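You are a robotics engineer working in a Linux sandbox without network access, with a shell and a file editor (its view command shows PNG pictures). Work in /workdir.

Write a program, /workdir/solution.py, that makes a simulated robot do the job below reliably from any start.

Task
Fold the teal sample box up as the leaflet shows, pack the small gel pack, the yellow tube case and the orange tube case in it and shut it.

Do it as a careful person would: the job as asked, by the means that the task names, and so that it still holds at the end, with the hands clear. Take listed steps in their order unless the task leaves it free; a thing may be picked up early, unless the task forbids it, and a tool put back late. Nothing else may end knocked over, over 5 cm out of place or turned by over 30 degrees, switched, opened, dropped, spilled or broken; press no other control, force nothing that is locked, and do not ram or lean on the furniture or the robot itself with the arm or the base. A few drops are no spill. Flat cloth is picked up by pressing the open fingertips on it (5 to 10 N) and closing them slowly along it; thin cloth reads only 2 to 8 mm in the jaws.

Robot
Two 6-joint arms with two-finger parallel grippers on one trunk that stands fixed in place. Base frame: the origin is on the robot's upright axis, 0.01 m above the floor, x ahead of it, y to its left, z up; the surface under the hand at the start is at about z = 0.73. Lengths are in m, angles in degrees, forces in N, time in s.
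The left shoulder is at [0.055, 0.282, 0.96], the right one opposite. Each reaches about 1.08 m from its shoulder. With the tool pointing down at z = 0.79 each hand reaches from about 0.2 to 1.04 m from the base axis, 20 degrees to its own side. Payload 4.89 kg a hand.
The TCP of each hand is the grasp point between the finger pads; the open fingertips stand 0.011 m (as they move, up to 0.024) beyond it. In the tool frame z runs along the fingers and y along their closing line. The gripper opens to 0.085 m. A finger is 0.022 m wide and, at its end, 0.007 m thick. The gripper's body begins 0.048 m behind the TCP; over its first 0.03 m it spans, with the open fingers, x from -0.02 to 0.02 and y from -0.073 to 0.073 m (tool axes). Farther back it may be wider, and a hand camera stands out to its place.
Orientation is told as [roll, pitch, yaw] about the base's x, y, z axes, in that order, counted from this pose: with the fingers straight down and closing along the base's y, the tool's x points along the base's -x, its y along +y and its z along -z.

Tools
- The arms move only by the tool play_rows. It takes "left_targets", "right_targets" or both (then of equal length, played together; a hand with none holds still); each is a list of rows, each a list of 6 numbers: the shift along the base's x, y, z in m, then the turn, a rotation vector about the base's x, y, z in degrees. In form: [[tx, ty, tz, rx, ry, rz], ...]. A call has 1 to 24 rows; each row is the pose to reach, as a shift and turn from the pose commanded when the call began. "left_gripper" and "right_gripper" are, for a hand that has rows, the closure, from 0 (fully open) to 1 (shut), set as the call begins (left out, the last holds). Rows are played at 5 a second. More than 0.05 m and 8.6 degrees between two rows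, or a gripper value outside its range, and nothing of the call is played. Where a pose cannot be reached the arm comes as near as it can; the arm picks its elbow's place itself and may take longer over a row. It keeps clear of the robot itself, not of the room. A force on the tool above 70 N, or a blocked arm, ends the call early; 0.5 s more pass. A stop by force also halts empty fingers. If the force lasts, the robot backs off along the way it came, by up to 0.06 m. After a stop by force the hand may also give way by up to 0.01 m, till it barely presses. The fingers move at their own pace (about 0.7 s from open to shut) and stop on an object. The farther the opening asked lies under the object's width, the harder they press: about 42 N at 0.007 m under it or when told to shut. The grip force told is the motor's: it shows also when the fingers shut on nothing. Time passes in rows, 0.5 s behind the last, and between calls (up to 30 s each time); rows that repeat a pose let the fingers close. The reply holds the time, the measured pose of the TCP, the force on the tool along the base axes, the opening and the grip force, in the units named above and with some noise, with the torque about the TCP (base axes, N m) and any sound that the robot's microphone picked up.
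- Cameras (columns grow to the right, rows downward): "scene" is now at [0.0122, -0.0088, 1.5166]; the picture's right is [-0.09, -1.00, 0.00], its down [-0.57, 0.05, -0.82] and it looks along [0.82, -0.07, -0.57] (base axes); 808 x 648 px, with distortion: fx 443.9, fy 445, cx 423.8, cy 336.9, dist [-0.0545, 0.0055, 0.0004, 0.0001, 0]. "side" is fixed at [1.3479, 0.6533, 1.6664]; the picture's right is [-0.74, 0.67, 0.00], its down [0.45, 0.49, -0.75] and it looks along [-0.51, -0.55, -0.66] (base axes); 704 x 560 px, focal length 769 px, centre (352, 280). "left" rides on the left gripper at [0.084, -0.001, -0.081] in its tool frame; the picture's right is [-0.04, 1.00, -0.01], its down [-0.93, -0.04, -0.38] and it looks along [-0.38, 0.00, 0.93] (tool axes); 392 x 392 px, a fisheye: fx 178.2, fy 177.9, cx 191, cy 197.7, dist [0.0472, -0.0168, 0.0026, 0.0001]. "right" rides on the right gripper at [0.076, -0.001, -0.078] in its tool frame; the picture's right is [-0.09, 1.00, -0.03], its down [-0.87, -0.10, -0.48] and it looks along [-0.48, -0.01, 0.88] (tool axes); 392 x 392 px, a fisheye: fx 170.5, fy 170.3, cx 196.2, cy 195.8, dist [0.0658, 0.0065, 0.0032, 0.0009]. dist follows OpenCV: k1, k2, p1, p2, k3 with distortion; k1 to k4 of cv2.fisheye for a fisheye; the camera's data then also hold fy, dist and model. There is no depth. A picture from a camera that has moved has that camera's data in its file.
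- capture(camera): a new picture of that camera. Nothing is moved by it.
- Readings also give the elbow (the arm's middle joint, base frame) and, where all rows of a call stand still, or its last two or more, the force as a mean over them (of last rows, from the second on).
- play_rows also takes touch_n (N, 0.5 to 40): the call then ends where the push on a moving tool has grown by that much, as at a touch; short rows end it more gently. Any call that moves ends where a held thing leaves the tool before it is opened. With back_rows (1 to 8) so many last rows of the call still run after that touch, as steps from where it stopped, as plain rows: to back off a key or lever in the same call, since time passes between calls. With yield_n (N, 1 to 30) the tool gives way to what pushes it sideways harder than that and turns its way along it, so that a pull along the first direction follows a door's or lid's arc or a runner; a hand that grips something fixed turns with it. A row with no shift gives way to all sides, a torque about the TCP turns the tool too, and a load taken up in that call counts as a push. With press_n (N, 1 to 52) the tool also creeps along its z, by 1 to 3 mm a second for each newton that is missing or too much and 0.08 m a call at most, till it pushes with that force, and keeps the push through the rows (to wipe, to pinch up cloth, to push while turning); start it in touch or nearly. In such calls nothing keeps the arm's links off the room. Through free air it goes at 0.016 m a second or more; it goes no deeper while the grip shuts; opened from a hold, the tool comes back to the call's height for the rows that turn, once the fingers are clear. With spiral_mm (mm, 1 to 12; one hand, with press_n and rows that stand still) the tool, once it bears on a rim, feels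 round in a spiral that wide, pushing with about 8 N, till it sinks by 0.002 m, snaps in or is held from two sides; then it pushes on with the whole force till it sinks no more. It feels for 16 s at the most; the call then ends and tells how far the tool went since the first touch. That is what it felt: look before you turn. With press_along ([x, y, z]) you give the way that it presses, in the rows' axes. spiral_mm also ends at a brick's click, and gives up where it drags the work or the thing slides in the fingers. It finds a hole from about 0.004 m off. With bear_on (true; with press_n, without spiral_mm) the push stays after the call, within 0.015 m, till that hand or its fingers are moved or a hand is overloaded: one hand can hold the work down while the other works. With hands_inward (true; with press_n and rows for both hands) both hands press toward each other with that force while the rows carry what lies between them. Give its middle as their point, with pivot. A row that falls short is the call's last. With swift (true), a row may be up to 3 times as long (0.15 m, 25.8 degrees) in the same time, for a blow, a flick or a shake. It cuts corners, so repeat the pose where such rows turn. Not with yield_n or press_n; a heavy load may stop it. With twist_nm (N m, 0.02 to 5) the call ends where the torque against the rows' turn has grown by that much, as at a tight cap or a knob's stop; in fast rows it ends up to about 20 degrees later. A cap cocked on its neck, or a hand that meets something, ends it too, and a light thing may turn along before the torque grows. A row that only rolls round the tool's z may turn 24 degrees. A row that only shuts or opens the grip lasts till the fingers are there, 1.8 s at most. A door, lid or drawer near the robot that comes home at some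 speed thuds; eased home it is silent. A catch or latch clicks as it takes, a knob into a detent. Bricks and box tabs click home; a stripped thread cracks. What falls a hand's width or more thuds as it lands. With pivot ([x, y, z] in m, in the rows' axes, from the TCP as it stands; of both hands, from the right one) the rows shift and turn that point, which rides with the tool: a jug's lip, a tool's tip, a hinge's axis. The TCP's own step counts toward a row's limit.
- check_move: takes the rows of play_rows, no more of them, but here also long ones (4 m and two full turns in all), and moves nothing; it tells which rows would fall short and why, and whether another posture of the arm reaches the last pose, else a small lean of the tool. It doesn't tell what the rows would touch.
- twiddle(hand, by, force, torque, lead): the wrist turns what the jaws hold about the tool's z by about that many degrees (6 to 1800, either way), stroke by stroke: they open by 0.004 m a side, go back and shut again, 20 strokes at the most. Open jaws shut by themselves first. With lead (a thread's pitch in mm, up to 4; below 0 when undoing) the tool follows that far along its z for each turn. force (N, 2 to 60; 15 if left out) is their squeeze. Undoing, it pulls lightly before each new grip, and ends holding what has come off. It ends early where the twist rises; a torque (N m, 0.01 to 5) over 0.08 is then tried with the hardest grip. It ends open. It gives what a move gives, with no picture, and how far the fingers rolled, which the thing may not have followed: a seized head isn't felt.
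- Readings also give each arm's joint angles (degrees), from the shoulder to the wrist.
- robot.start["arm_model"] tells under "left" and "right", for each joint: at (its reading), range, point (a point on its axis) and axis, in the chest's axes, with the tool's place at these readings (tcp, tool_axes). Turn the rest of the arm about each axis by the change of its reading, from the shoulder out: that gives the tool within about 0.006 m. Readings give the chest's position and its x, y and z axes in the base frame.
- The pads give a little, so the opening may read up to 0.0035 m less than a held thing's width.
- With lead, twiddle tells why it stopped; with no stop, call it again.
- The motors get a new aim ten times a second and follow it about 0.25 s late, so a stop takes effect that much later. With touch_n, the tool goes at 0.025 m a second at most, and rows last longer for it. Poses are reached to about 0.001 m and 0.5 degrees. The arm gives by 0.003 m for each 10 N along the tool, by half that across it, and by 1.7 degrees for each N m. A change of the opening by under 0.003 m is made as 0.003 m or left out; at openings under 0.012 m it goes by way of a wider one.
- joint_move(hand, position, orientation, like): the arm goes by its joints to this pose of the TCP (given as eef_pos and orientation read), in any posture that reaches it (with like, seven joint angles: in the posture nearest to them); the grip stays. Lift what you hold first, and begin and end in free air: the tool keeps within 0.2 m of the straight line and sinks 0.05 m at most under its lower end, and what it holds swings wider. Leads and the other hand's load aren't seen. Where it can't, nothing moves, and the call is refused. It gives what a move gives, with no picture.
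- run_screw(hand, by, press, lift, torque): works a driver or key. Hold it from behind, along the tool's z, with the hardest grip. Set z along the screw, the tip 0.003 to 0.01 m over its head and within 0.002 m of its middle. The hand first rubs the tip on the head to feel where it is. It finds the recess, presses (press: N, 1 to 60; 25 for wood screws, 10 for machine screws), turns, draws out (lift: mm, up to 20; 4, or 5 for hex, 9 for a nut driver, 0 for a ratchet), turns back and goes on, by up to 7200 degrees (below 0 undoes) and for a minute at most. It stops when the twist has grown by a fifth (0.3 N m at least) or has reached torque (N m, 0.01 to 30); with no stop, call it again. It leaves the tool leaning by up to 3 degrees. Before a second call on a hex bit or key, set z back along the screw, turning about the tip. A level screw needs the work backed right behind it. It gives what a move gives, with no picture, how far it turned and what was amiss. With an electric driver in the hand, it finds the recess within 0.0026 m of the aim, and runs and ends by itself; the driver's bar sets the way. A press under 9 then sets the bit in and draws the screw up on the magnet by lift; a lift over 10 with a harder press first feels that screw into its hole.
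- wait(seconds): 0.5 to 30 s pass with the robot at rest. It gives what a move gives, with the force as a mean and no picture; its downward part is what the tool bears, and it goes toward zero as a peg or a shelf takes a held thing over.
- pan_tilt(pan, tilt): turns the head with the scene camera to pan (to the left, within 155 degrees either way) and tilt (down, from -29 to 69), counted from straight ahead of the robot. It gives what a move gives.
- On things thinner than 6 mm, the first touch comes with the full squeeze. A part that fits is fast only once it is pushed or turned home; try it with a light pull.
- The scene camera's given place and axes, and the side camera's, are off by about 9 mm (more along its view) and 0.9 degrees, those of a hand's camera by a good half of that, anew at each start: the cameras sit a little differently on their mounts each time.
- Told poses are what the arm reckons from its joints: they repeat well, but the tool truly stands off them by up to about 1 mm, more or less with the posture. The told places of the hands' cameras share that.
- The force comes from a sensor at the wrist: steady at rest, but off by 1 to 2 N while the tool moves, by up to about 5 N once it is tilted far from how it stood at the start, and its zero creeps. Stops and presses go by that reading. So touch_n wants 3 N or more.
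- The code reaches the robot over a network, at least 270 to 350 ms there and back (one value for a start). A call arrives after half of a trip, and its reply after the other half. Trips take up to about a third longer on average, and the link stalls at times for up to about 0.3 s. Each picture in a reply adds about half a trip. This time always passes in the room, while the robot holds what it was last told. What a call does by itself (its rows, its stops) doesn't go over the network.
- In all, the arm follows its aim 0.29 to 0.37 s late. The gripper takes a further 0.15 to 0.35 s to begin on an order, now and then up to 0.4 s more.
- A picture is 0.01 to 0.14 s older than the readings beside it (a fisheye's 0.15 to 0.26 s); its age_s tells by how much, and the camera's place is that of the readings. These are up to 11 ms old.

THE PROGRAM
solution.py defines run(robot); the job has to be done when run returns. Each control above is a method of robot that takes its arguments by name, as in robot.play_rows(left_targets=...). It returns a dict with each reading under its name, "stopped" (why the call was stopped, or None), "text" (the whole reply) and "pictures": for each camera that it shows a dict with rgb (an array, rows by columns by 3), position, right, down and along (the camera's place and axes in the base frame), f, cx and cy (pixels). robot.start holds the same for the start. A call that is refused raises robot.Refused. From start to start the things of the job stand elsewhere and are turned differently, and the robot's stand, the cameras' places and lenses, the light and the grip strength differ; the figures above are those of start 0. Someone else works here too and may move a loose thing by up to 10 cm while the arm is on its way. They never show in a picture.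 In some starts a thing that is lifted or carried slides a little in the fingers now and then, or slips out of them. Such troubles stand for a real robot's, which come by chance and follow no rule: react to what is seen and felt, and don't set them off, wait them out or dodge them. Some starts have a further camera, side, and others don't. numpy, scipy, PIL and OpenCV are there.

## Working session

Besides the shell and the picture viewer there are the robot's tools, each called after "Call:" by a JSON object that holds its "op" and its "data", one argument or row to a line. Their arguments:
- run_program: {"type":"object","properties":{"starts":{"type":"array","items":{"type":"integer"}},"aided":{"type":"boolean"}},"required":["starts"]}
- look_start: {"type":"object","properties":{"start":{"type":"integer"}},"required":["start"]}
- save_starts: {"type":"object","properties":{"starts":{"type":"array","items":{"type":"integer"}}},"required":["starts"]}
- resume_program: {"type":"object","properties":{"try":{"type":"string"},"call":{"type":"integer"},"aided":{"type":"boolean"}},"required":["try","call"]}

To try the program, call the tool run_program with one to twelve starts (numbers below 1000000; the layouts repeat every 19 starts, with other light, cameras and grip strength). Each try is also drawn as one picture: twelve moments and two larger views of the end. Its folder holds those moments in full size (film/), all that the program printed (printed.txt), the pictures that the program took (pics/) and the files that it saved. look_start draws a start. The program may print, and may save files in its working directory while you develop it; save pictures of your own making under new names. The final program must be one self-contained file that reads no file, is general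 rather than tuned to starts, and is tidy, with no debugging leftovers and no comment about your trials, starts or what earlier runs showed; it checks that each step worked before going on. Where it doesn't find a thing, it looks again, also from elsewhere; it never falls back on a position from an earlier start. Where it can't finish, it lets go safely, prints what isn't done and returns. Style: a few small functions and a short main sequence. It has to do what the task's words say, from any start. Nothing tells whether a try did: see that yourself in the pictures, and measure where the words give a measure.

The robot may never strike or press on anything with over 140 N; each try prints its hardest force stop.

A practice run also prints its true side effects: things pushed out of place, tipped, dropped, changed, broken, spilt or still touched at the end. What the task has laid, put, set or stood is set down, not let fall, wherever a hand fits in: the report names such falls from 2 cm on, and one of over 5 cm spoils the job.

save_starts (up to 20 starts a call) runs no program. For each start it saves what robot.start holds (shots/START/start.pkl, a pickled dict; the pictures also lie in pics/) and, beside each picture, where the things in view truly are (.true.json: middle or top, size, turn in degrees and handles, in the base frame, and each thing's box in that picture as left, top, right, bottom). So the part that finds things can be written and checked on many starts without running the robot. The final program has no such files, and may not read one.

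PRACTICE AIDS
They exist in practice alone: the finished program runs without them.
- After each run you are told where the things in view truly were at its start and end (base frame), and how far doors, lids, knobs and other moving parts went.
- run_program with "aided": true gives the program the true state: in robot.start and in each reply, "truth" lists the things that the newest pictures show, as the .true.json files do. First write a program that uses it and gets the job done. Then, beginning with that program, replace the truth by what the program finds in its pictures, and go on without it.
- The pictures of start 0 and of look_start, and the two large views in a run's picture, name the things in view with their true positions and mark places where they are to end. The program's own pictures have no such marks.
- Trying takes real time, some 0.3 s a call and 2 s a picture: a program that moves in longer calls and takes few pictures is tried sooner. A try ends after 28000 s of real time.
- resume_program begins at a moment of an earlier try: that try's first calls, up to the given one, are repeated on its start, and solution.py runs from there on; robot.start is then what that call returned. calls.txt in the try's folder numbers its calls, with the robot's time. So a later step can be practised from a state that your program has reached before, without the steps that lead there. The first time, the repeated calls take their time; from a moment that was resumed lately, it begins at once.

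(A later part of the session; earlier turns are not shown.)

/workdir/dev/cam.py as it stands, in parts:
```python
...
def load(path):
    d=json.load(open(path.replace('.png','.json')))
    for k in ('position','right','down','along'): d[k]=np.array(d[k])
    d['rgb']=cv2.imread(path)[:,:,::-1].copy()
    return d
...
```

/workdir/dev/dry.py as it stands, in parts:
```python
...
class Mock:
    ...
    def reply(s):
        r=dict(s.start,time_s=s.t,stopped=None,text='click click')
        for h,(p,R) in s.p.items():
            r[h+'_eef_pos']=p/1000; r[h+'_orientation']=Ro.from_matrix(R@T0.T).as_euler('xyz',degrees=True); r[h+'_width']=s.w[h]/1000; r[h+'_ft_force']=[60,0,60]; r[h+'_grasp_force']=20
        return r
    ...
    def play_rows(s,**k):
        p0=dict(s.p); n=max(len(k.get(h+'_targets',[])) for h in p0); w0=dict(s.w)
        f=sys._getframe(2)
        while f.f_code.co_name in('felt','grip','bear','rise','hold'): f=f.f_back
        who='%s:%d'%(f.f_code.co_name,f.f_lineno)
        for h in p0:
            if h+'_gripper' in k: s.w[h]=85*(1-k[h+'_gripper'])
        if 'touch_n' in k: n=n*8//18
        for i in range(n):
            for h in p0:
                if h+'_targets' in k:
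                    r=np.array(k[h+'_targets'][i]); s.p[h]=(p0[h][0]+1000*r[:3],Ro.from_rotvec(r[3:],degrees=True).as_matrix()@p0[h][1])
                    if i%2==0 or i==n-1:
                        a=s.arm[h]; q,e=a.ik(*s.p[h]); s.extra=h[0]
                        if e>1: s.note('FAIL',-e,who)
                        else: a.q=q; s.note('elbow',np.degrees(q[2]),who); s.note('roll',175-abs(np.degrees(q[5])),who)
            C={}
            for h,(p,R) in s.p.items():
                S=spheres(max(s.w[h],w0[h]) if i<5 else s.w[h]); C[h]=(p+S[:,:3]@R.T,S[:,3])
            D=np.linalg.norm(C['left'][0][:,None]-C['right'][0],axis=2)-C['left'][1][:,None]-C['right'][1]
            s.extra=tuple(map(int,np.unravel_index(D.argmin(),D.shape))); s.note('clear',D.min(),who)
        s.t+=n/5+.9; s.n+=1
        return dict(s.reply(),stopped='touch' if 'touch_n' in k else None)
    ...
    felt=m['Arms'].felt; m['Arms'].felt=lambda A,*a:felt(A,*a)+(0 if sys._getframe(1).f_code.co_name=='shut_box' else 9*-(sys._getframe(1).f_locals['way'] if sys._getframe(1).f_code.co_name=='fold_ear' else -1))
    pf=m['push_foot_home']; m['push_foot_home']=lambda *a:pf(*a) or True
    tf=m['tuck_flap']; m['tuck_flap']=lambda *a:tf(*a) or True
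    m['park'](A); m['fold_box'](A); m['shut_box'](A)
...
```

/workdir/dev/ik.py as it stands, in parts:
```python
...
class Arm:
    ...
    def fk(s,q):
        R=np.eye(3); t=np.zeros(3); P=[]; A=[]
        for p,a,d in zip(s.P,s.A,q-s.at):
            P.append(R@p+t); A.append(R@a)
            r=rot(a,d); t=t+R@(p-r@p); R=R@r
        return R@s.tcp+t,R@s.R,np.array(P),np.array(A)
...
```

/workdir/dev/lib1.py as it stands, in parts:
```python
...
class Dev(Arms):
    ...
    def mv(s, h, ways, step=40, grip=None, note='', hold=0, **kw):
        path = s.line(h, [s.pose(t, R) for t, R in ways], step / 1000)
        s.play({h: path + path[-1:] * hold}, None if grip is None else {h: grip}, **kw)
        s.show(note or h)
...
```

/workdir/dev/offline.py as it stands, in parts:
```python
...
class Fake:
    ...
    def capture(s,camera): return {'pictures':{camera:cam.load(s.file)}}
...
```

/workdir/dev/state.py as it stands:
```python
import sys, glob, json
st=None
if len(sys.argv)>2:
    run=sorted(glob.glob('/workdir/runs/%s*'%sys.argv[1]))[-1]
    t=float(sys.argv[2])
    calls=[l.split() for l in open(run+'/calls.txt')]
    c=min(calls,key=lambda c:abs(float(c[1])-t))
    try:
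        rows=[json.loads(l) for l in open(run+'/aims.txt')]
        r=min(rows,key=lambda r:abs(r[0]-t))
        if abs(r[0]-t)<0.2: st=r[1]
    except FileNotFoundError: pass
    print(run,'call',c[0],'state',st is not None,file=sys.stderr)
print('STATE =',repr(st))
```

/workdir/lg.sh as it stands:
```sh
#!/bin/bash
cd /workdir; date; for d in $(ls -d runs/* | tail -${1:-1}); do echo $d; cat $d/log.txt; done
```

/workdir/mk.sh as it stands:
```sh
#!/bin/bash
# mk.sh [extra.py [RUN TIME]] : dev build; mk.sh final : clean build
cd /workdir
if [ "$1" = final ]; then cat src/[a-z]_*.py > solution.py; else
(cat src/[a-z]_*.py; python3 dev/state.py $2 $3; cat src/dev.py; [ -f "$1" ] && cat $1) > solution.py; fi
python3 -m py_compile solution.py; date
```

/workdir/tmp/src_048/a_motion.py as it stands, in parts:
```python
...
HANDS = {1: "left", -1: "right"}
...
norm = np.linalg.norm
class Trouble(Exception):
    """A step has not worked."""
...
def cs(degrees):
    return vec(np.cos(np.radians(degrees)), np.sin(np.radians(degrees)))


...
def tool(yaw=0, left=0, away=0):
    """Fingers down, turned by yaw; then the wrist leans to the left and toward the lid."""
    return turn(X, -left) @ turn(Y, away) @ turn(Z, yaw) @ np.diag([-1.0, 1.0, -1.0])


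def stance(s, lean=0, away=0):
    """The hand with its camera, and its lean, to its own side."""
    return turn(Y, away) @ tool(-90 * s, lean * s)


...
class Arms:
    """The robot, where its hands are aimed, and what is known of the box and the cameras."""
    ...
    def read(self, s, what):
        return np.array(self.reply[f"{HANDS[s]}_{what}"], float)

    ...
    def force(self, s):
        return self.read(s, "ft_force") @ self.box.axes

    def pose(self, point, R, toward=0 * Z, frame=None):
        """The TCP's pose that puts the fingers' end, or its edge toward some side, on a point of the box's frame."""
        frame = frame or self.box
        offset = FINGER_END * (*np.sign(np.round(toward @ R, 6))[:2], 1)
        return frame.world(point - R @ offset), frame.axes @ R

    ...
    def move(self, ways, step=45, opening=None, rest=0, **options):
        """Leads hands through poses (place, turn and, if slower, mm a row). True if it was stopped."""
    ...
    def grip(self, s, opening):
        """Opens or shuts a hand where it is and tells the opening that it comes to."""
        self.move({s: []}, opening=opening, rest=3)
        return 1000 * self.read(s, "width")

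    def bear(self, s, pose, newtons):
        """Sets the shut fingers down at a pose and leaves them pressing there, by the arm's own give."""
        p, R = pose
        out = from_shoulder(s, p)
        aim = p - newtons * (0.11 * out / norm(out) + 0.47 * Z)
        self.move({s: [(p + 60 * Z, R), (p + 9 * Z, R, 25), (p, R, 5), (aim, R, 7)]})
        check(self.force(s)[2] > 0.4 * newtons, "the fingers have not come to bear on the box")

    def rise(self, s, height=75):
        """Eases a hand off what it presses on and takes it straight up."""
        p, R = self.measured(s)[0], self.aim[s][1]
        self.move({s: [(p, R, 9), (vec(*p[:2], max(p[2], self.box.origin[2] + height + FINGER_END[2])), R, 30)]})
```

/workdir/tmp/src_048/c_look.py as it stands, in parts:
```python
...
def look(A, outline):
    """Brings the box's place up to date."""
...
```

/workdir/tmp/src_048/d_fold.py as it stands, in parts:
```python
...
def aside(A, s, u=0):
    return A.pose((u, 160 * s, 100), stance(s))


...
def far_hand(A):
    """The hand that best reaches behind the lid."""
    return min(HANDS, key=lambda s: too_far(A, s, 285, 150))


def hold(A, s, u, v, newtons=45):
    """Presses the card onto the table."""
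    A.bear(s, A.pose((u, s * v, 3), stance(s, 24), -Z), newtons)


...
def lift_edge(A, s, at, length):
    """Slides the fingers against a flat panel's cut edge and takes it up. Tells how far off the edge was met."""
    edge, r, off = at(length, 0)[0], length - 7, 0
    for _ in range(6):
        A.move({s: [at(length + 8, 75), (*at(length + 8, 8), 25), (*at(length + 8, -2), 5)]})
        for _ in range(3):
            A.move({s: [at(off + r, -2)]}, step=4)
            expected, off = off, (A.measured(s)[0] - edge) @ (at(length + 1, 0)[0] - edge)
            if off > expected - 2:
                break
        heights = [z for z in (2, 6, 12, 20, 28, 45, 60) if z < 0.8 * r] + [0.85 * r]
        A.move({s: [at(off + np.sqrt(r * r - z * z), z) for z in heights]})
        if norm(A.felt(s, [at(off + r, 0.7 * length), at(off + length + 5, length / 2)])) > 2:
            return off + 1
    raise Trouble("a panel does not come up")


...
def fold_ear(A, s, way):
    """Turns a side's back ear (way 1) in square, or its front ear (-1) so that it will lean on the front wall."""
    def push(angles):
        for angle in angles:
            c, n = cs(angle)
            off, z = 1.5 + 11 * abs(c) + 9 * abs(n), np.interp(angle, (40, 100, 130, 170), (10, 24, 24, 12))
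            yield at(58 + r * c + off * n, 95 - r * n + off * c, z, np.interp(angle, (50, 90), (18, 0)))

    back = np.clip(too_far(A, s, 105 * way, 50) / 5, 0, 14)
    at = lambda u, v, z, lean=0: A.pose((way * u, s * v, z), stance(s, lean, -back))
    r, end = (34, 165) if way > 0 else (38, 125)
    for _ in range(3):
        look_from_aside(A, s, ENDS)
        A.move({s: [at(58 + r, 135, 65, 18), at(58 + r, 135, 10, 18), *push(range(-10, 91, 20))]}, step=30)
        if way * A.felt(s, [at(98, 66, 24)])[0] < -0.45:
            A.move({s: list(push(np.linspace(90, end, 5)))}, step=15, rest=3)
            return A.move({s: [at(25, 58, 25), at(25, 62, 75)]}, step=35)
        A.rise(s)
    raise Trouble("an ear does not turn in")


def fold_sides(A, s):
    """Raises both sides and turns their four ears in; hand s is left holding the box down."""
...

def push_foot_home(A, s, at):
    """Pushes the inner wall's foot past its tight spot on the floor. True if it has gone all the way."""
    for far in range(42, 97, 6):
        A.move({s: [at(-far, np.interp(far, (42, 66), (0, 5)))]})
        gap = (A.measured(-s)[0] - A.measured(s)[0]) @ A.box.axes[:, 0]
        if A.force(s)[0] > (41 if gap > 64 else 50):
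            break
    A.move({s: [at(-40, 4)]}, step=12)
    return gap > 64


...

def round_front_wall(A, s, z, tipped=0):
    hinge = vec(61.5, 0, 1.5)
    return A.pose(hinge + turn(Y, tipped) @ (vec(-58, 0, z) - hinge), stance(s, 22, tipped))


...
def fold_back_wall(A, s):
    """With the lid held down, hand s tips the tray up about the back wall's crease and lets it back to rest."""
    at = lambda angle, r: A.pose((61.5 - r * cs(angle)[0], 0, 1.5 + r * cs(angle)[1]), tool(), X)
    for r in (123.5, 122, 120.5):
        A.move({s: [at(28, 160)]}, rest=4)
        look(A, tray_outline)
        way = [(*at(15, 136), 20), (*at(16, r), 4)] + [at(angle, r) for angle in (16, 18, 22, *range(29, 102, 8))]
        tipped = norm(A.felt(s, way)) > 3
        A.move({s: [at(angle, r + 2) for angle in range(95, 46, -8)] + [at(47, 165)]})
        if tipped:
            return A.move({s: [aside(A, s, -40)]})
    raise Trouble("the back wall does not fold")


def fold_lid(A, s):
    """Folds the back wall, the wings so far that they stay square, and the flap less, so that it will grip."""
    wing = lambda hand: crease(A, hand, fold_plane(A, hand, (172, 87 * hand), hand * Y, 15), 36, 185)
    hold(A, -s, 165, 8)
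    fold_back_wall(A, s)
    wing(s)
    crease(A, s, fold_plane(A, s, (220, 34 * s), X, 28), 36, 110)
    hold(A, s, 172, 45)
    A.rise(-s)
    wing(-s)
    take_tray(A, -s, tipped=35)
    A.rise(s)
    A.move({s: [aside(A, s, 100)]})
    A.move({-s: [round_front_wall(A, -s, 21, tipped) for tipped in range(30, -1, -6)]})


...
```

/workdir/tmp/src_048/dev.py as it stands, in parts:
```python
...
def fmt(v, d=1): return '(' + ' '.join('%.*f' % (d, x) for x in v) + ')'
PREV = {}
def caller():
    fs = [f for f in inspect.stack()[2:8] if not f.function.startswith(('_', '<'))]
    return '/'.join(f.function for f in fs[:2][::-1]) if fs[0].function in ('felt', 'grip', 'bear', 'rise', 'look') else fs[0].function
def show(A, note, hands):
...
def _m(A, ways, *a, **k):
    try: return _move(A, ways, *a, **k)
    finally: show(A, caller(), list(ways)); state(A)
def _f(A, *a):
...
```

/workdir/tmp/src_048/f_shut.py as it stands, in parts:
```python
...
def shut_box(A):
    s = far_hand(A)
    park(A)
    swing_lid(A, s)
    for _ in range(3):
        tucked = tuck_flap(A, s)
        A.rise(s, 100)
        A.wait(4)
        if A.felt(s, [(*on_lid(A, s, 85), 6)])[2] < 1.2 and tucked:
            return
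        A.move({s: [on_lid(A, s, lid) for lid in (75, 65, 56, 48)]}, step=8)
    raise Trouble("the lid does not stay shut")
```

```bash
cd /workdir && python3 - <<'EOF'
p='dev/dry.py'; t=open(p).read()
t=t.replace("C[h]=(p+S[:,:3]@R.T,S[:,3])","""P=s.arm[h].fk(s.arm[h].q)[2]; top=p-242*R[:,2]
                E=np.array([(top+P[4])/2,P[4],(P[3]+P[4])/2,P[3],.8*P[3]+.2*P[2],.6*P[3]+.4*P[2]])
                C[h]=(np.r_[p+S[:,:3]@R.T,E],np.r_[S[:,3],[55]*6])""")
t=t.replace("if i%2==0 or i==n-1:","if True:").replace("in('felt','grip','bear','rise','hold')","in('felt','grip','bear','rise','hold','<lambda>')")
open(p,'w').write(t)
EOF
(python3 dev/dry.py 0 1 2 6 7 > tmp/d1.txt &  python3 dev/dry.py 8 11 16 17 18 > tmp/d2.txt; wait); cat tmp/d1.txt tmp/d2.txt | sed 's/clear //g'; python3 -c "
import json; t=json.load(open('/workdir/dev/truebox.json')); print([(k,[round(x,2) for x in t[k]]) for k in ('16','17','18','35','36','37','20','21')])"
```

```text
0 calls 149 time 361 | crease:397 8 (22, 22) | crease:398 8 (22, 22) | roll_front:464 15 (22, 17) | lock_front:487 10 (4, 0) | lock_front:490 16 (0, 4) | fold_back_wall:527 -6 (24, 5) | fold_back_wall:528 -6 (24, 5)
1 calls 149 time 361 | crease:397 6 (22, 22) | crease:398 6 (22, 22) | roll_front:464 13 (23, 19) | lock_front:487 10 (4, 0) | lock_front:490 19 (0, 4) | fold_back_wall:527 -36 (24, 6) | fold_back_wall:528 -37 (24, 6)
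2 calls 151 time 364 | crease:397 7 (22, 22) | crease:398 7 (22, 22) | elbow fold_ear:415 23 r | roll_front:464 15 (19, 23) | lock_front:487 10 (7, 11) | lock_front:490 19 (11, 7) | elbow take_tray:507 23 r | fold_back_wall:527 -33 (13, 24) | fold_back_wall:528 -34 (13, 24)
6 calls 149 time 360 | crease:397 8 (22, 22) | crease:398 8 (22, 22) | roll_front:464 15 (22, 17) | lock_front:487 10 (4, 0) | lock_front:490 17 (0, 4) | fold_back_wall:527 -12 (24, 5) | fold_back_wall:528 -13 (24, 5)
7 calls 149 time 362 | crease:397 9 (22, 22) | crease:398 9 (22, 22) | elbow roll_front:464 24 l | roll_front:464 15 (22, 17) | lock_front:487 10 (4, 0) | lock_front:490 16 (0, 4) | elbow take_tray:507 22 l | fold_back_wall:527 6 (24, 5) | fold_back_wall:528 6 (24, 5)
8 calls 149 time 360 | crease:397 8 (22, 22) | crease:398 8 (22, 22) | roll_front:464 15 (17, 22) | lock_front:487 10 (7, 11) | lock_front:490 17 (11, 7) | fold_back_wall:527 -7 (12, 24) | fold_back_wall:528 -8 (12, 24)
11 calls 149 time 360 | crease:397 7 (22, 22) | crease:398 7 (22, 22) | roll_front:464 15 (22, 17) | lock_front:487 10 (4, 0) | lock_front:490 18 (0, 4) | fold_back_wall:527 -19 (24, 5) | fold_back_wall:528 -20 (24, 5)
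16 calls 149 time 362 | crease:397 8 (22, 22) | crease:398 8 (22, 22) | roll_front:464 15 (17, 22) | lock_front:487 10 (7, 11) | lock_front:490 17 (11, 7) | elbow take_tray:507 22 r | fold_back_wall:527 -3 (12, 24) | fold_back_wall:528 -3 (12, 24)
17 calls 149 time 360 | crease:397 8 (22, 22) | crease:398 8 (22, 22) | roll_front:464 15 (17, 22) | lock_front:487 10 (7, 11) | lock_front:490 17 (11, 7) | fold_back_wall:527 -9 (12, 24) | fold_back_wall:528 -9 (12, 24)
18 calls 149 time 361 | crease:397 9 (22, 22) | crease:398 9 (22, 22) | roll_front:464 15 (22, 17) | lock_front:487 10 (4, 0) | lock_front:490 16 (0, 4) | fold_back_wall:527 15 (12, 23) | fold_back_wall:528 20 (12, 24)
[('16', [0.65, 0.21, 0.75, 25.99]), ('17', [0.71, 0.03, 0.75, 16.21]), ('18', [0.69, 0.14, 0.74, 6.36]), ('35', [0.65, 0.21, 0.75, 25.99]), ('36', [0.71, 0.03, 0.75, 16.21]), ('37', [0.69, 0.14, 0.74, 6.36]), ('20', [0.7, 0.08, 0.73, -30.44]), ('21', [0.71, 0.04, 0.74, 37.11])]
```

```bash
cd /workdir && python3 - <<'EOF'
p='src/d_fold.py'; t=open(p).read()
t=t.replace("""    at = lambda angle, r: A.pose((61.5 - r * cs(angle)[0], 0, 1.5 + r * cs(angle)[1]), tool(), X)""",
"""    at = lambda angle, r: A.pose((61.5 - r * cs(angle)[0], 5 * s, 1.5 + r * cs(angle)[1]), tool(0, 20 * s), X - Z)""")
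open(p,'w').write(t)
EOF
(LIMIT=6 ELBOW=20 python3 dev/dry.py 0 1 2 > tmp/d1.txt &  LIMIT=6 ELBOW=20 python3 dev/dry.py 11 16 7 > tmp/d2.txt; wait); cat tmp/d1.txt tmp/d2.txt | sed 's/clear //g'; grep -h -A1 "fold_back_wall/felt" runs/048_start*/log.txt | grep -v "^--" | paste - - | cut -c1-140
```

```text
0 calls 149 time 361
1 calls 149 time 361 | fold_back_wall:527 -12 (24, 5) | fold_back_wall:528 -13 (24, 5)
2 calls 151 time 364 | fold_back_wall:527 -9 (12, 24) | fold_back_wall:528 -10 (12, 24)
11 calls 149 time 360
16 calls 149 time 362
7 calls 149 time 362
357.3 fold_back_wall/felt L(75 0 128) F(0.3 0.5 10.1) box(56 -2 63) y0 t85 BW85	      felt (0.43 0.36 9.60)
318.7 fold_back_wall/felt R(19 -0 127) F(-4.8 -2.4 11.7) box(31 0 54) y-1 t60 LBE89 BW60 right hand out of reach, approached as far as the a
359.1 fold_back_wall/felt R(75 1 127) F(0.4 -0.2 8.4) box(56 0 63) y0 t86 BW86	      felt (0.62 0.60 8.30)
303.4 fold_back_wall/felt L(75 -1 128) F(1.1 -2.0 9.2) box(56 0 64) y-1 t86 BW86	      felt (0.13 -2.59 8.50)
342.4 fold_back_wall/felt L(74 1 128) F(0.3 1.9 11.5) box(57 -2 63) y0 t85 BW85	      felt (0.81 1.24 10.90)
345.3 fold_back_wall/felt L(74 0 128) F(0.7 3.0 8.9) box(56 -1 63) y0 t85 BW85	      felt (0.67 3.04 9.10)
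309.1 fold_back_wall/felt R(75 0 127) F(0.4 1.1 8.0) box(56 1 63) y0 t85 BW85	      felt (0.32 1.81 8.00)
312.2 fold_back_wall/felt L(74 -0 128) F(1.2 1.5 11.5) box(56 1 63) y0 t84 FW91 BW84	      felt (0.91 0.25 11.80)
334.2 fold_back_wall/felt R(74 -0 128) F(0.0 -1.4 7.8) box(55 -1 64) y0 t84 BW84	      felt (0.21 -0.78 7.00)
```

```bash
cd /workdir && sed -i 's/5 \* s, 1.5 + r \* cs(angle)\[1\]), tool(0, 20 \* s), X - Z)/5 * s, 1.5 + r * cs(angle)[1]), tool(0, 24 * s), X - Z)/; s/hold(A, -s, 165, 8)/hold(A, -s, 168, 21)/; s/(220, 34 \* s)/(220, 21 * s)/' src/d_fold.py && (LIMIT=12 ELBOW=20 python3 dev/dry.py 0 1 2 > tmp/d1.txt &  LIMIT=6 ELBOW=20 python3 dev/dry.py 11 16 7 > tmp/d2.txt; wait); cat tmp/d1.txt tmp/d2.txt | sed 's/clear //g'; for k in 3 4 7 8 9 10 12 15; do echo -n "$k: "; grep -A1 -E "lift_edge/felt|fold_ear/felt|crease/felt|roll_front/felt|shut_box/felt" runs/048_start$k/log.txt | grep -v "^--" | paste - - | python3 -c "
import sys,re,numpy as np
for l in sys.stdin:
    w=l.split()[1]; f=np.array(re.search(r'felt \(([^)]*)\)',l)[1].split(),float)
    print({'l':'L','f':'E','c':'c','r':'r','s':'S'}[w[0]]+'%.1f'%(abs(f[0]) if w[0] in 'fr' else f[2] if w[0]=='s' else np.linalg.norm(f)),end=' ')
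print()"; done; grep -h "tuck_flap" runs/048_start{3,8}/log.txt | cut -c1-150
```

```text
0 calls 149 time 361 | lock_front:487 10 (4, 0)
1 calls 149 time 361 | lock_front:487 10 (4, 0) | fold_back_wall:527 6 (24, 5) | fold_back_wall:528 5 (24, 5)
2 calls 151 time 364 | lock_front:487 10 (7, 11) | fold_back_wall:527 10 (12, 24) | fold_back_wall:528 9 (12, 24)
11 calls 149 time 360
16 calls 149 time 362
7 calls 149 time 362
3: L21.0 c10.9 L6.0 c9.5 E1.5 E1.2 E1.2 E1.0 L0.7 L3.3 r1.8 L18.0 c8.7 L16.5 c5.1 L20.2 c6.9 S0.7 
4: L17.9 c11.3 L5.1 c9.9 E1.2 E1.2 E1.4 E1.2 L0.7 L3.2 r1.8 L17.4 c6.8 L14.2 c4.2 L15.5 c7.0 
7: L16.0 c11.2 L17.6 c10.3 E1.1 E1.1 E1.0 E1.0 L0.4 L2.8 r1.8 L15.2 c5.4 L13.3 c4.8 L15.5 c6.9 S1.2 S1.6 S1.0 
8: L18.4 c9.6 L21.8 c10.0 E0.7 E0.5 E1.0 E0.7 L0.5 L3.6 r2.8 L20.2 c9.1 L15.3 c4.1 L18.2 c10.1 S0.2 
9: L17.3 c11.0 L18.3 c10.0 E1.1 E1.1 E1.8 E0.4 E1.2 L1.2 L3.0 r2.1 L14.4 c4.6 L11.1 c4.7 L16.5 c7.0 S0.4 
10: L16.4 c9.9 L17.9 c11.1 E2.0 E1.5 E1.4 E1.9 L0.3 L4.1 r2.0 L1.2 L5.5 c8.4 L13.4 c4.6 L16.7 c8.9 
12: L16.7 c12.3 L20.5 c9.7 E1.7 E0.9 E1.8 E1.3 L1.0 L2.6 r1.5 L15.9 c7.0 L12.4 c4.3 L15.8 c7.3 S0.6 
15: L5.1 c9.5 L21.1 c9.5 E0.7 E1.5 E1.1 E1.7 L0.4 L2.6 r2.4 L20.3 c9.4 L13.9 c5.3 L18.7 c7.5 
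634.6 tuck_flap R(-102 -3 119) F(-2.2 -0.0 2.0) box(-1 1 1) y1 t0 
636.0 tuck_flap L(31 14 67) F(2.2 1.4 4.2)  LID61
638.1 tuck_flap R(-74 0 91) F(-1.9 -0.2 1.9)  
639.2 tuck_flap L(30 14 66) F(0.8 0.2 4.0) R(-71 0 84) F(-2.4 -0.4 2.3) box(-2 1 1) y1 t0 FL61
640.3 tuck_flap L(30 14 64) F(1.7 -0.0 2.9) R(-67 1 81) F(-3.8 -0.6 2.4)  LID65 FL67
641.4 tuck_flap L(31 14 64) F(3.9 -0.1 3.5) R(-62 1 78) F(-5.7 0.2 2.6)  BW88 LID67 FL81
642.5 tuck_flap L(30 14 64) F(5.4 -1.2 5.0) R(-57 0 75) F(-7.5 -0.4 1.7)  LID69 FL95
643.6 tuck_flap L(31 15 64) F(6.9 -0.5 5.4) R(-52 1 74) F(-8.1 0.2 1.7)  BW86 FL110
644.7 tuck_flap L(30 15 62) F(6.5 0.7 5.0) R(-54 1 65) F(-6.5 -1.1 2.2) box(-1 1 1) y1 t0 LID75 FL108
645.9 tuck_flap L(29 15 60) F(5.1 0.4 6.5) R(-55 0 59) F(-6.8 -2.3 1.9)  LID78
647.0 tuck_flap L(29 16 58) F(4.7 -0.4 9.2) R(-57 0 53) F(-6.4 -0.8 1.9) box(0 1 1) y1 t0 LID81 FL103
648.3 tuck_flap R(-101 -3 78) F(-1.2 -0.0 2.5)  LID84 FL92
651.2 tuck_flap L(27 16 49) F(0.7 0.3 4.7)  LID93 FL86
560.0 tuck_flap R(-101 -3 119) F(-0.2 -0.2 0.6) box(-1 1 1) y0 t0 LID43
561.4 tuck_flap L(32 13 67) F(0.1 -1.0 4.2)  LID60
563.5 tuck_flap R(-73 0 91) F(-0.6 -0.3 1.2)  
564.9 tuck_flap L(32 13 66) F(-0.0 -1.1 3.8) R(-71 1 84) F(-1.6 -0.8 1.6)  LID62 FL64
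566.1 tuck_flap L(31 13 65) F(2.8 -2.8 3.6) R(-66 1 80) F(-3.7 0.3 1.2)  LID64 FL74
567.3 tuck_flap L(31 13 65) F(2.9 -2.3 3.3) R(-61 1 77) F(-4.2 -0.8 1.4)  FL90
568.5 tuck_flap L(32 13 65) F(6.3 -0.8 4.6) R(-56 1 74) F(-6.0 -1.3 0.6)  BW89 FL104
569.7 tuck_flap L(32 13 65) F(5.9 -0.7 4.8) R(-51 1 74) F(-5.7 -1.2 0.8)  FL119
570.9 tuck_flap L(30 14 62) F(5.0 -0.2 4.9) R(-53 1 65) F(-5.4 -0.4 0.9)  LID69
572.0 tuck_flap L(30 14 60) F(3.9 -2.7 6.2) R(-54 1 58) F(-4.7 -0.7 0.8)  LID74
573.2 tuck_flap L(29 14 59) F(2.7 0.9 8.3) R(-56 1 53) F(-4.1 -0.4 1.1)  LID77 FL116
574.6 tuck_flap R(-101 -3 78) F(0.1 0.3 1.1)  LID80 FL96
577.6 tuck_flap L(28 15 49) F(0.5 -0.9 4.4)  LID92 FL88
```

```bash
cd /workdir && for k in 7 10 15; do awk '/lift_edge/ && /\(-1[0-9][0-9] -?[01] / {print}' runs/048_start$k/log.txt | cut -c1-130; done; grep -h "tuck_flap" runs/048_start{7,9,12}/log.txt | grep -E " (4[89]|50)\) F" | cut -c1-100; grep -h -B3 -A3 "felt (-\?0.[34]" runs/048_start9/log.txt | grep -A3 -B2 "fold_ear/felt" | cut -c1-120
```

```text
192.3 lift_edge L(-175 0 0) F(-0.1 0.4 2.9)  
193.9 lift_edge L(-168 0 0) F(-19.4 3.1 10.0) box(0 0 2) y0 t0 
196.5 lift_edge L(-119 0 75) F(0.2 -0.4 1.0) box(0 -1 2) y0 t0 WT6
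199.4 lift_edge/felt L(-172 -0 49) F(0.1 0.6 0.9)  
203.3 lift_edge L(-176 0 -0) F(0.3 0.9 3.4)  
205.0 lift_edge L(-166 0 0) F(-17.9 0.8 9.4)  
207.5 lift_edge L(-118 0 75) F(-3.2 0.5 1.1) box(1 -1 2) y0 t0 LS77 RS77 LFE74 RFE74 FW44 WT22 IW11
210.5 lift_edge/felt L(-171 -0 49) F(-0.1 0.4 0.8)  LFE72 RFE71 FW19 WT8 IW2
236.1 lift_edge R(-175 0 0) F(0.6 -0.1 1.9) box(-1 0 2) y0 t0 
237.9 lift_edge R(-168 1 1) F(-19.9 -0.1 6.4)  
240.4 lift_edge R(-119 1 77) F(-0.4 0.2 -0.2) box(0 0 2) y0 t0 WT4
243.4 lift_edge/felt R(-172 0 49) F(-0.5 0.2 0.2)  
247.5 lift_edge R(-175 0 1) F(-0.3 0.6 0.8)  
249.3 lift_edge R(-167 0 1) F(-18.6 -2.6 6.4)  
251.8 lift_edge R(-119 1 77) F(-4.2 1.2 0.9)  LS78 RS78 LFE74 RFE74 FW42 WT22 IW12
254.9 lift_edge/felt R(-171 0 49) F(0.1 0.7 0.6)  LFE72 RFE71 FW18 WT8 IW1
187.5 lift_edge R(-175 1 0) F(-0.7 0.1 2.6)  
189.3 lift_edge R(-166 0 0) F(-16.9 -2.3 8.4) box(2 0 2) y0 t0 
191.8 lift_edge R(-117 0 76) F(-0.2 0.2 0.0) box(2 0 2) y1 t0 WT6
194.7 lift_edge/felt R(-171 1 49) F(0.5 -0.0 0.3)  
198.7 lift_edge R(-175 0 0) F(-0.6 0.3 2.8)  
200.6 lift_edge R(-165 0 0) F(-18.8 -1.5 6.0)  
203.1 lift_edge R(-116 1 76) F(-2.2 1.4 -0.2) box(3 -1 2) y1 t0 LS78 RS77 LFE75 RFE74 FW44 WT22 IW11
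206.1 lift_edge/felt R(-169 1 49) F(0.3 0.2 -0.2)  LFE72 RFE71 FW19 WT8 IW2
568.8 tuck_flap R(27 -15 49) F(0.3 0.6 3.4)  LID92 FL88
600.5 tuck_flap R(28 -15 50) F(0.6 1.7 3.2)  
632.4 tuck_flap R(27 -15 50) F(-0.6 0.9 2.9)  
602.6 tuck_flap R(27 -15 48) F(-0.0 0.7 3.6)  LID93 FL86
626.6 tuck_flap R(29 -15 50) F(1.1 -1.4 3.6)  LID92 FL88
      fit True 30+27/59 26+17/43 0+0/0 moved (-0.0 -0.5 -0.1) ERR (-0.2 0.5 0.0 0.0)
180.1 fold_ear L(68 61 22) F(1.7 0.0 0.6) box(0 -1 2) y0 t0 LS86 LBE100
183.8 fold_ear/felt L(98 66 24) F(1.2 0.3 -0.1)  LBE55
      felt (-0.42 0.14 -0.70)
187.1 fold_ear/rise L(98 65 75) F(0.3 0.1 -0.3)  
189.3 look_from_aside L(-0 160 100) F(0.6 0.5 -1.0)  
```

```bash
cd /workdir && sed -i 's/\[2\] < 1.2 and tucked/[2] < 2.3 and tucked/' src/f_shut.py && sed -i 's/length \/ 2)\])) > 2:/length \/ 2)])) > 1.8:/' src/d_fold.py && python3 - <<'EOF'
p='src/dev.py'; t=open(p).read()
t=t.replace("show(A, caller(), list(ways))","show(A, caller(), [s for s in HANDS if s in ways or caller() in BOTH])").replace("PREV = {}","PREV = {}; BOTH = ('push_foot_home',)").replace("l[:130]","l[:400 if 'reach' in l else 130]")
open(p,'w').write(t)
EOF
cat > tmp/x.py <<'EOF'
def run(robot):
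    A = Arms(robot); s = -1
    at = lambda u, z: A.pose((u, 10 * s, z), stance(s, 22, 8), -X - Z)
    hold(A, -s, 25, 14, 45)
    for far in range(42, 97, 3):
        p, R = A.aim[-s]
        A.move({s: [at(-far, np.interp(far, (42, 66), (0, 5)))], -s: [(p + 0.35 * (A.force(-s)[2] - 42) * Z, R)]})
        if A.force(s)[0] > 47: break
    A.move({s: [at(-40, 4)]}, step=12)
    A.move({s: [], -s: []})
EOF
./mk.sh tmp/x.py 048_start2 279.4
```

```text
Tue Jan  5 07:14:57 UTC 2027/workdir/runs/048_start2 call 138 state True
```

Call:
{"op": "resume_program", "data": {
  "try": "048_start2",
  "call": 138,
  "aided": true
}}

```text
start 2: the program crashed; ended at 296 s after 13 calls; force stops 1, the hardest at 70 N; side effects: sb box is still touched; picture: runs/049_start2/film.png
truly, at the start (base frame, m): teal sample box middle [0.709, 0.044, 0.739], turned -53.0 degrees; small gel pack middle [0.687, 0.228, 0.746]; teal sample box inside top [0.71, 0.045, 0.74], turned -53.0 degrees; yellow tube case middle [0.673, -0.23, 0.747], turned 22.0 degrees; orange tube case middle [0.878, -0.172, 0.747], turned -68.0 degrees; teal sample box left front ear middle [0.571, 0.082, 0.739], turned to -0.0 degrees (shut 90.0, open 0.0); teal sample box left side middle [0.64, 0.135, 0.739], turned to 0.0 degrees (shut 90.0, open 0.0); teal sample box right front ear middle [0.709, -0.099, 0.739], turned to -0.0 degrees (shut 90.0, open 0.0); teal sample box left back ear middle [0.707, 0.185, 0.739], turned to 0.0 degrees (shut 90.0, open 0.0); teal sample box front wall middle [0.642, -0.007, 0.739], turned to -0.0 degrees (shut 90.0, open 0.0); teal sample box wall top middle [0.621, -0.023, 0.739], turned to -0.0 degrees (shut 90.0, open 0.0); teal sample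 box inner wall middle [0.601, -0.038, 0.739], turned to 0.0 degrees (shut 90.0, open 0.0); teal sample box right side middle [0.778, -0.047, 0.739], turned to 0.0 degrees (shut 90.0, open 0.0); teal sample box left lid wing middle [0.779, 0.227, 0.739], turned to 0.0 degrees (shut 90.0, open 0.0); teal sample box back wall middle [0.776, 0.095, 0.739], turned to -0.0 degrees (shut 90.0, open 0.0)
truly, at the end (base frame, m): teal sample box middle [0.7, 0.034, 0.739], turned -56.0 degrees; small gel pack middle [0.666, 0.256, 0.746]; teal sample box inside top [0.702, 0.035, 0.74], turned -56.0 degrees; yellow tube case middle [0.673, -0.23, 0.747], turned 22.0 degrees; orange tube case middle [0.878, -0.172, 0.747], turned -68.0 degrees; teal sample box inner wall middle [0.655, 0.004, 0.764], turned to 107.6 degrees (shut 90.0, open 0.0); teal sample box wall top middle [0.652, 0.002, 0.785], turned to 70.0 degrees (shut 90.0, open 0.0); teal sample box front wall middle [0.649, 0.0, 0.761], turned to 89.6 degrees (shut 90.0, open 0.0); teal sample box left back ear middle [0.713, 0.122, 0.761], turned to 88.5 degrees (shut 90.0, open 0.0); teal sample box right front ear middle [0.687, -0.05, 0.761], turned to 89.6 degrees (shut 90.0, open 0.0); teal sample box back wall middle [0.771, 0.081, 0.739], turned to 0.0 degrees (shut 90.0, open 0.0); teal sample box left front ear middle [0.617, 0.054, 0.761], turned to 89.6 degrees (shut 90.0, open 0.0); teal sample box left side middle [0.65, 0.11, 0.761], turned to 90.0 degrees (shut 90.0, open 0.0); teal sample box right back ear middle [0.786, 0.012, 0.761], turned to 88.5 degrees (shut 90.0, open 0.0); teal sample box right side middle [0.751, -0.042, 0.761], turned to 90.3 degrees (shut 90.0, open 0.0); teal sample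 box lid middle [0.836, 0.125, 0.739], turned to -0.0 degrees (shut 90.0, open 0.0)
truly, parts that move: teal sample box left front ear turns from 90 (shut) to 0 (open) degrees: -0 at the start, -43.3 to 126 on the way, 89.6 at the end; teal sample box left side turns from 90 (shut) to 0 (open) degrees: 0 at the start, 0 to 150.2 on the way, 90 at the end; teal sample box right front ear turns from 90 (shut) to 0 (open) degrees: -0 at the start, -27.9 to 124.9 on the way, 89.6 at the end; teal sample box left back ear turns from 90 (shut) to 0 (open) degrees: 0 at the start, -43.3 to 166.7 on the way, 88.5 at the end; teal sample box front wall turns from 90 (shut) to 0 (open) degrees: -0 at the start, -0 to 90.6 on the way, 89.6 at the end; teal sample box wall top turns from 90 (shut) to 0 (open) degrees: -0 at the start, -0 to 98.6 on the way, 70 at the end; teal sample box inner wall turns from 90 (shut) to 0 (open) degrees: 0 at the start, 0 to 107.6 on the way, 107.6 at the end; teal sample box right side turns from 90 (shut) to 0 (open) degrees: 0 at the start, 0 to 146.5 on the way, 90.3 at the end
Traceback (most recent call last):
  File "solution.py", line 856, in run
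    A.move({s: [at(-far, np.interp(far, (42, 66), (0, 5)))], -s: [(p + 0.35 * (A.force(-s)[2] - 42) * Z, R)]})
    ~~~~~~^^^^^^^^^^^^^^^^^^^^^^^^^^^^^^^^^^^^^^^^^^^^^^^^^^^^^^^^^^^^^^^^^^^^^^^^^^^^^^^^^^^^^^^^^^^^^^^^^^^^
  File "solution.py", line 820, in _m
    try: return _move(A, ways, *a, **k)
                ~~~~~^^^^^^^^^^^^^^^^^^
  File "solution.py", line 128, in move
    check("passed its limit" not in self.reply["text"], "a hand has run into something")
    ~~~~~^^^^^^^^^^^^^^^^^^^^^^^^^^^^^^^^^^^^^^^^^^^^^^^^^^^^^^^^^^^^^^^^^^^^^^^^^^^^^^^
  File "solution.py", line 27, in check
    raise Trouble(fault)
<run_path>.Trouble: a hand has run into something
```

```bash
cd /workdir && ./lg.sh | cut -c1-170
```

```text
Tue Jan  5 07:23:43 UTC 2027
runs/049_start2
282.4 hold/bear L(25 4 7) F(-2.6 -4.9 39.0) box(0 0 1) y0 t0 LS90 RS90 LFE90 RFE90 LBE88 RBE88 FW90 WT98 IW56
283.5 run L(25 4 7) F(-3.1 -5.2 41.7) R(-30 1 7) F(9.4 -0.6 5.6)  IW61
284.7 run L(25 4 7) F(-4.1 -4.6 42.4) R(-30 1 7) F(19.6 -0.4 2.7)  
285.8 run L(23 5 7) F(-8.0 -4.6 42.5) R(-31 1 7) F(24.3 -0.5 2.2) box(-1 1 1) y0 t0 WT96 IW63
287.0 run L(23 5 7) F(-9.9 -3.9 43.0) R(-35 1 7) F(20.7 0.7 0.3) box(-2 0 1) y0 t0 FW88 WT86 IW77
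288.1 run L(22 4 7) F(-10.4 -3.1 41.4) R(-37 1 7) F(25.7 0.7 -0.5) box(-3 1 1) y-1 t0 WT84 IW80
289.3 run L(21 4 7) F(-13.6 -3.2 42.4) R(-39 2 8) F(28.9 1.3 -1.9) box(-4 1 1) y-1 t0 WT82 IW84
290.4 run L(20 4 7) F(-15.5 -3.4 42.1) R(-42 2 9) F(30.5 0.7 -1.2) box(-6 1 1) y-1 t0 WT78 IW90
291.6 run L(19 4 7) F(-17.5 -3.7 42.6) R(-44 2 9) F(32.8 1.9 -1.5) box(-6 1 1) y-2 t0 WT75 IW96
292.8 run L(18 4 7) F(-19.5 -3.8 43.5) R(-47 2 10) F(35.7 2.2 -2.2) box(-7 0 1) y-2 t0 WT72 IW101
293.9 run L(17 3 7) F(-21.2 -4.8 43.3) R(-50 2 11) F(34.1 2.1 -2.4) box(-9 0 1) y-3 t0 WT70 IW106
295.1 run L(18 4 7) F(-21.0 -5.8 41.0) R(-52 3 11) F(36.4 2.5 -1.5) box(-10 0 1) y-3 t0 FW90
296.3 run L(19 4 8) F(-0.8 -0.2 3.1) R(-54 3 11) F(0.8 -1.0 -0.4) box(-14 -1 1) y-3 t0 IW108 stopped in row 1 (left hand): the force on the tool passed its limit at 70 N 
```

```bash
cd /workdir
python3 - <<'EOF'
p='src/d_fold.py'; t=open(p).read()
a=t.index('def push_foot_home'); b=t.index('def round_front_wall')
t=t[:a]+'''def back_front_wall(A, s):
    """Hand s lets go of the side, goes round and sets its open fingers against the front wall's outside."""
    at = lambda u, z: A.pose((u, 0, z), tool(0, 0, -28), X)
    A.grip(s, 20)
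    A.move({s: [A.pose((15, 91.5 * s, 58), tool(180, 8 * s))]})
    A.move({s: [A.pose((0, 160 * s, 80), tool(-150 * s, 12 * s)), A.pose((-90, 160 * s, 80), stance(s)),
                A.pose((-130, 90 * s, 70), tool(-20 * s, 0, -22)), at(-85, 40), (*at(-72, 20), 12), (*at(-61, 20), 4)]},
           opening=50)


def lock_front(A, s):
    """Hand s pushes the inner wall's foot against the other hand, till both tabs click into the floor."""
    at = lambda u, z, away=18: A.pose((u, 0, z), stance(s, 22, away), -X - Z)
    A.clicks = 0
    A.move({s: [at(u, z, 8) for u, z in ((-33, 20), (-36, 11), (-37, 5), (-37, -2))]}, step=3)
    back_front_wall(A, -s)
    for newtons in (42, 48, 54):
        for far in range(42, 115, 6):
            A.move({s: [at(-far, np.interp(far, (42, 66), (4, 7)))]})
            if A.force(s)[0] > newtons:
                break
        A.move({s: [at(-42, 8)]}, step=10, rest=2)
        if A.clicks >= 2:
            A.move({s: [at(-35, 75)], -s: [A.pose((-110, 0, 75), tool(0, 0, -28))]})
            return A.move({hand: [aside(A, hand, -40)] for hand in HANDS}, opening=0, rest=2)
    raise Trouble("the inner wall's tabs do not click home")


'''+t[b:]
t=t.replace('''    A.rise(s)
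    A.move({hand: [aside(A, hand, -40)] for hand in HANDS}, rest=2)
    look(A, tray_outline)
    s = far_hand(A)
''','''    look(A, tray_outline)
    s = far_hand(A)
    A.bear(s, A.pose((-58, 0, 48), stance(s, 22), -Z), 20)
    A.rise(s)
''')
open(p,'w').write(t)
p='dev/dry.py'; t=open(p).read()
t=t.replace("    pf=m['push_foot_home']; m['push_foot_home']=lambda *a:pf(*a) or True\n","").replace("r[h+'_ft_force']=[60,0,60]","r[h+'_ft_force']=[90*(s.n%3==0),0,60]")
open(p,'w').write(t)
p='src/dev.py'; t=open(p).read()
t=t.replace("BOTH = ('push_foot_home',)","BOTH = ('lock_front',)")
open(p,'w').write(t)
EOF
(LIMIT=20 ELBOW=20 python3 dev/dry.py 0 1 2 > tmp/d1.txt &  LIMIT=20 ELBOW=20 python3 dev/dry.py 15 16 7 > tmp/d2.txt; wait); cat tmp/d1.txt tmp/d2.txt | sed 's/clear //g; s/| crease[^|]*//g; s/| fold_back[^|]*//g; s/| roll_front[^|]*//g'; cat src/[a-z]_*.py | grep -n "def back_front_wall\|def lock_front"
```

```text
0 calls 149 time 362 | back_front_wall:472 12 (12, 3) | lock_front:485 14 (12, 14) | lock_front:488 19 (12, 14)
1 calls 149 time 363 | back_front_wall:472 9 (24, 18) | lock_front:485 14 (12, 14) | lock_front:488 19 (12, 14) 
2 calls 149 time 363 | back_front_wall:472 9 (18, 24) | lock_front:485 14 (14, 5) | lock_front:488 19 (14, 5) 
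15 calls 149 time 362 | back_front_wall:472 12 (10, 5) | lock_front:485 14 (14, 5) | lock_front:488 19 (14, 5)
16 calls 149 time 363 | back_front_wall:472 12 (10, 5) | lock_front:485 14 (14, 5) | lock_front:488 19 (14, 5)
7 calls 149 time 363 | back_front_wall:472 12 (12, 3) | lock_front:485 14 (12, 14) | lock_front:488 19 (12, 14)
467:def back_front_wall(A, s):
477:def lock_front(A, s):
```

```bash
cd /workdir && sed -i 's/away=18: A.pose/away=22: A.pose/; s/tool(0, 0, -28)/tool(0, 0, -30)/' src/d_fold.py && cat > tmp/x.py <<'EOF'
def run(robot):
    A = Arms(robot); s = -1
    A.move({-s: [A.pose((20, -95 * s, 70), tool(150 * s, -12 * s)), A.pose((15, -91.5 * s, 58), tool(180, -8 * s))]})
    first = [True]; mv = A.move
    def skip(ways, *a, **k):
        if first.pop() if first else False: return mv({s: ways[s][-1:]}, step=3)
        return mv(ways, *a, **k)
    A.move = skip; globals()['BOTH'] = ('skip',)
    try: lock_front(A, s)
    finally: robot.capture(camera='scene')
    look(A, tray_outline)
    A.bear(s, A.pose((-58, 0, 48), stance(s, 22), -Z), 20)
    A.rise(s)
EOF
./mk.sh tmp/x.py 048_start2 279.4
```

```text
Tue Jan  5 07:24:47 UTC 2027/workdir/runs/048_start2 call 138 state True
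```

Call:
{"op": "resume_program", "data": {
  "try": "048_start2",
  "call": 138,
  "aided": true
}}

```text
start 2: the program crashed; ended at 335 s after 37 calls; force stops 0; side effects: the hand isn't clear of sb box; picture: runs/050_start2/film.png
truly, at the start (base frame, m): teal sample box middle [0.709, 0.044, 0.739], turned -53.0 degrees; small gel pack middle [0.687, 0.228, 0.746]; teal sample box inside top [0.71, 0.045, 0.74], turned -53.0 degrees; yellow tube case middle [0.673, -0.23, 0.747], turned 22.0 degrees; orange tube case middle [0.878, -0.172, 0.747], turned -68.0 degrees; teal sample box left front ear middle [0.571, 0.082, 0.739], turned to -0.0 degrees (shut 90.0, open 0.0); teal sample box left side middle [0.64, 0.135, 0.739], turned to 0.0 degrees (shut 90.0, open 0.0); teal sample box right front ear middle [0.709, -0.099, 0.739], turned to -0.0 degrees (shut 90.0, open 0.0); teal sample box left back ear middle [0.707, 0.185, 0.739], turned to 0.0 degrees (shut 90.0, open 0.0); teal sample box front wall middle [0.642, -0.007, 0.739], turned to -0.0 degrees (shut 90.0, open 0.0); teal sample box wall top middle [0.621, -0.023, 0.739], turned to -0.0 degrees (shut 90.0, open 0.0); teal sample box inner wall middle [0.601, -0.038, 0.739], turned to 0.0 degrees (shut 90.0, open 0.0); teal sample box right side middle [0.778, -0.047, 0.739], turned to 0.0 degrees (shut 90.0, open 0.0); teal sample box left lid wing middle [0.779, 0.227, 0.739], turned to 0.0 degrees (shut 90.0, open 0.0); teal sample box back wall middle [0.776, 0.095, 0.739], turned to -0.0 degrees (shut 90.0, open 0.0)
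truly, at the end (base frame, m): teal sample box middle [0.708, 0.049, 0.739], turned -53.0 degrees; small gel pack middle [0.666, 0.256, 0.746]; teal sample box inside top [0.709, 0.05, 0.74], turned -53.0 degrees; yellow tube case middle [0.673, -0.23, 0.747], turned 22.0 degrees; orange tube case middle [0.878, -0.172, 0.747], turned -68.0 degrees; teal sample box front wall middle [0.658, 0.012, 0.761], turned to 89.5 degrees (shut 90.0, open 0.0); teal sample box inner wall middle [0.664, 0.016, 0.763], turned to 101.4 degrees (shut 90.0, open 0.0); teal sample box wall top middle [0.661, 0.014, 0.785], turned to 77.5 degrees (shut 90.0, open 0.0); teal sample box right side middle [0.763, -0.024, 0.761], turned to 90.3 degrees (shut 90.0, open 0.0); teal sample box left side middle [0.652, 0.122, 0.761], turned to 90.1 degrees (shut 90.0, open 0.0); teal sample box right back ear middle [0.794, 0.032, 0.761], turned to 88.4 degrees (shut 90.0, open 0.0); teal sample box left back ear middle [0.715, 0.138, 0.761], turned to 88.4 degrees (shut 90.0, open 0.0); teal sample box back wall middle [0.775, 0.1, 0.739], turned to -0.0 degrees (shut 90.0, open 0.0); teal sample box lid middle [0.838, 0.148, 0.739], turned to 0.1 degrees (shut 90.0, open 0.0); teal sample box right lid wing middle [0.902, 0.067, 0.739], turned to 0.0 degrees (shut 90.0, open 0.0); teal sample box left lid wing middle [0.778, 0.232, 0.739], turned to 0.1 degrees (shut 90.0, open 0.0)
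truly, parts that move: teal sample box left front ear turns from 90 (shut) to 0 (open) degrees: -0 at the start, -0 to -0 on the way, -0 at the end; teal sample box left side turns from 90 (shut) to 0 (open) degrees: 0 at the start, 0 to 90.2 on the way, 90.1 at the end; teal sample box right front ear turns from 90 (shut) to 0 (open) degrees: -0 at the start, -0 to -0 on the way, -0 at the end; teal sample box left back ear turns from 90 (shut) to 0 (open) degrees: 0 at the start, 0 to 88.5 on the way, 88.4 at the end; teal sample box front wall turns from 90 (shut) to 0 (open) degrees: -0 at the start, -0 to 90.3 on the way, 89.5 at the end; teal sample box wall top turns from 90 (shut) to 0 (open) degrees: -0 at the start, -0 to 98 on the way, 77.5 at the end; teal sample box inner wall turns from 90 (shut) to 0 (open) degrees: 0 at the start, 0 to 108.7 on the way, 101.4 at the end; teal sample box right side turns from 90 (shut) to 0 (open) degrees: 0 at the start, 0 to 90.5 on the way, 90.3 at the end
Traceback (most recent call last):
  File "solution.py", line 852, in run
    try: lock_front(A, s)
         ~~~~~~~~~~^^^^^^
  File "solution.py", line 492, in lock_front
    raise Trouble("the inner wall's tabs do not click home")
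<run_path>.Trouble: the inner wall's tabs do not click home
```

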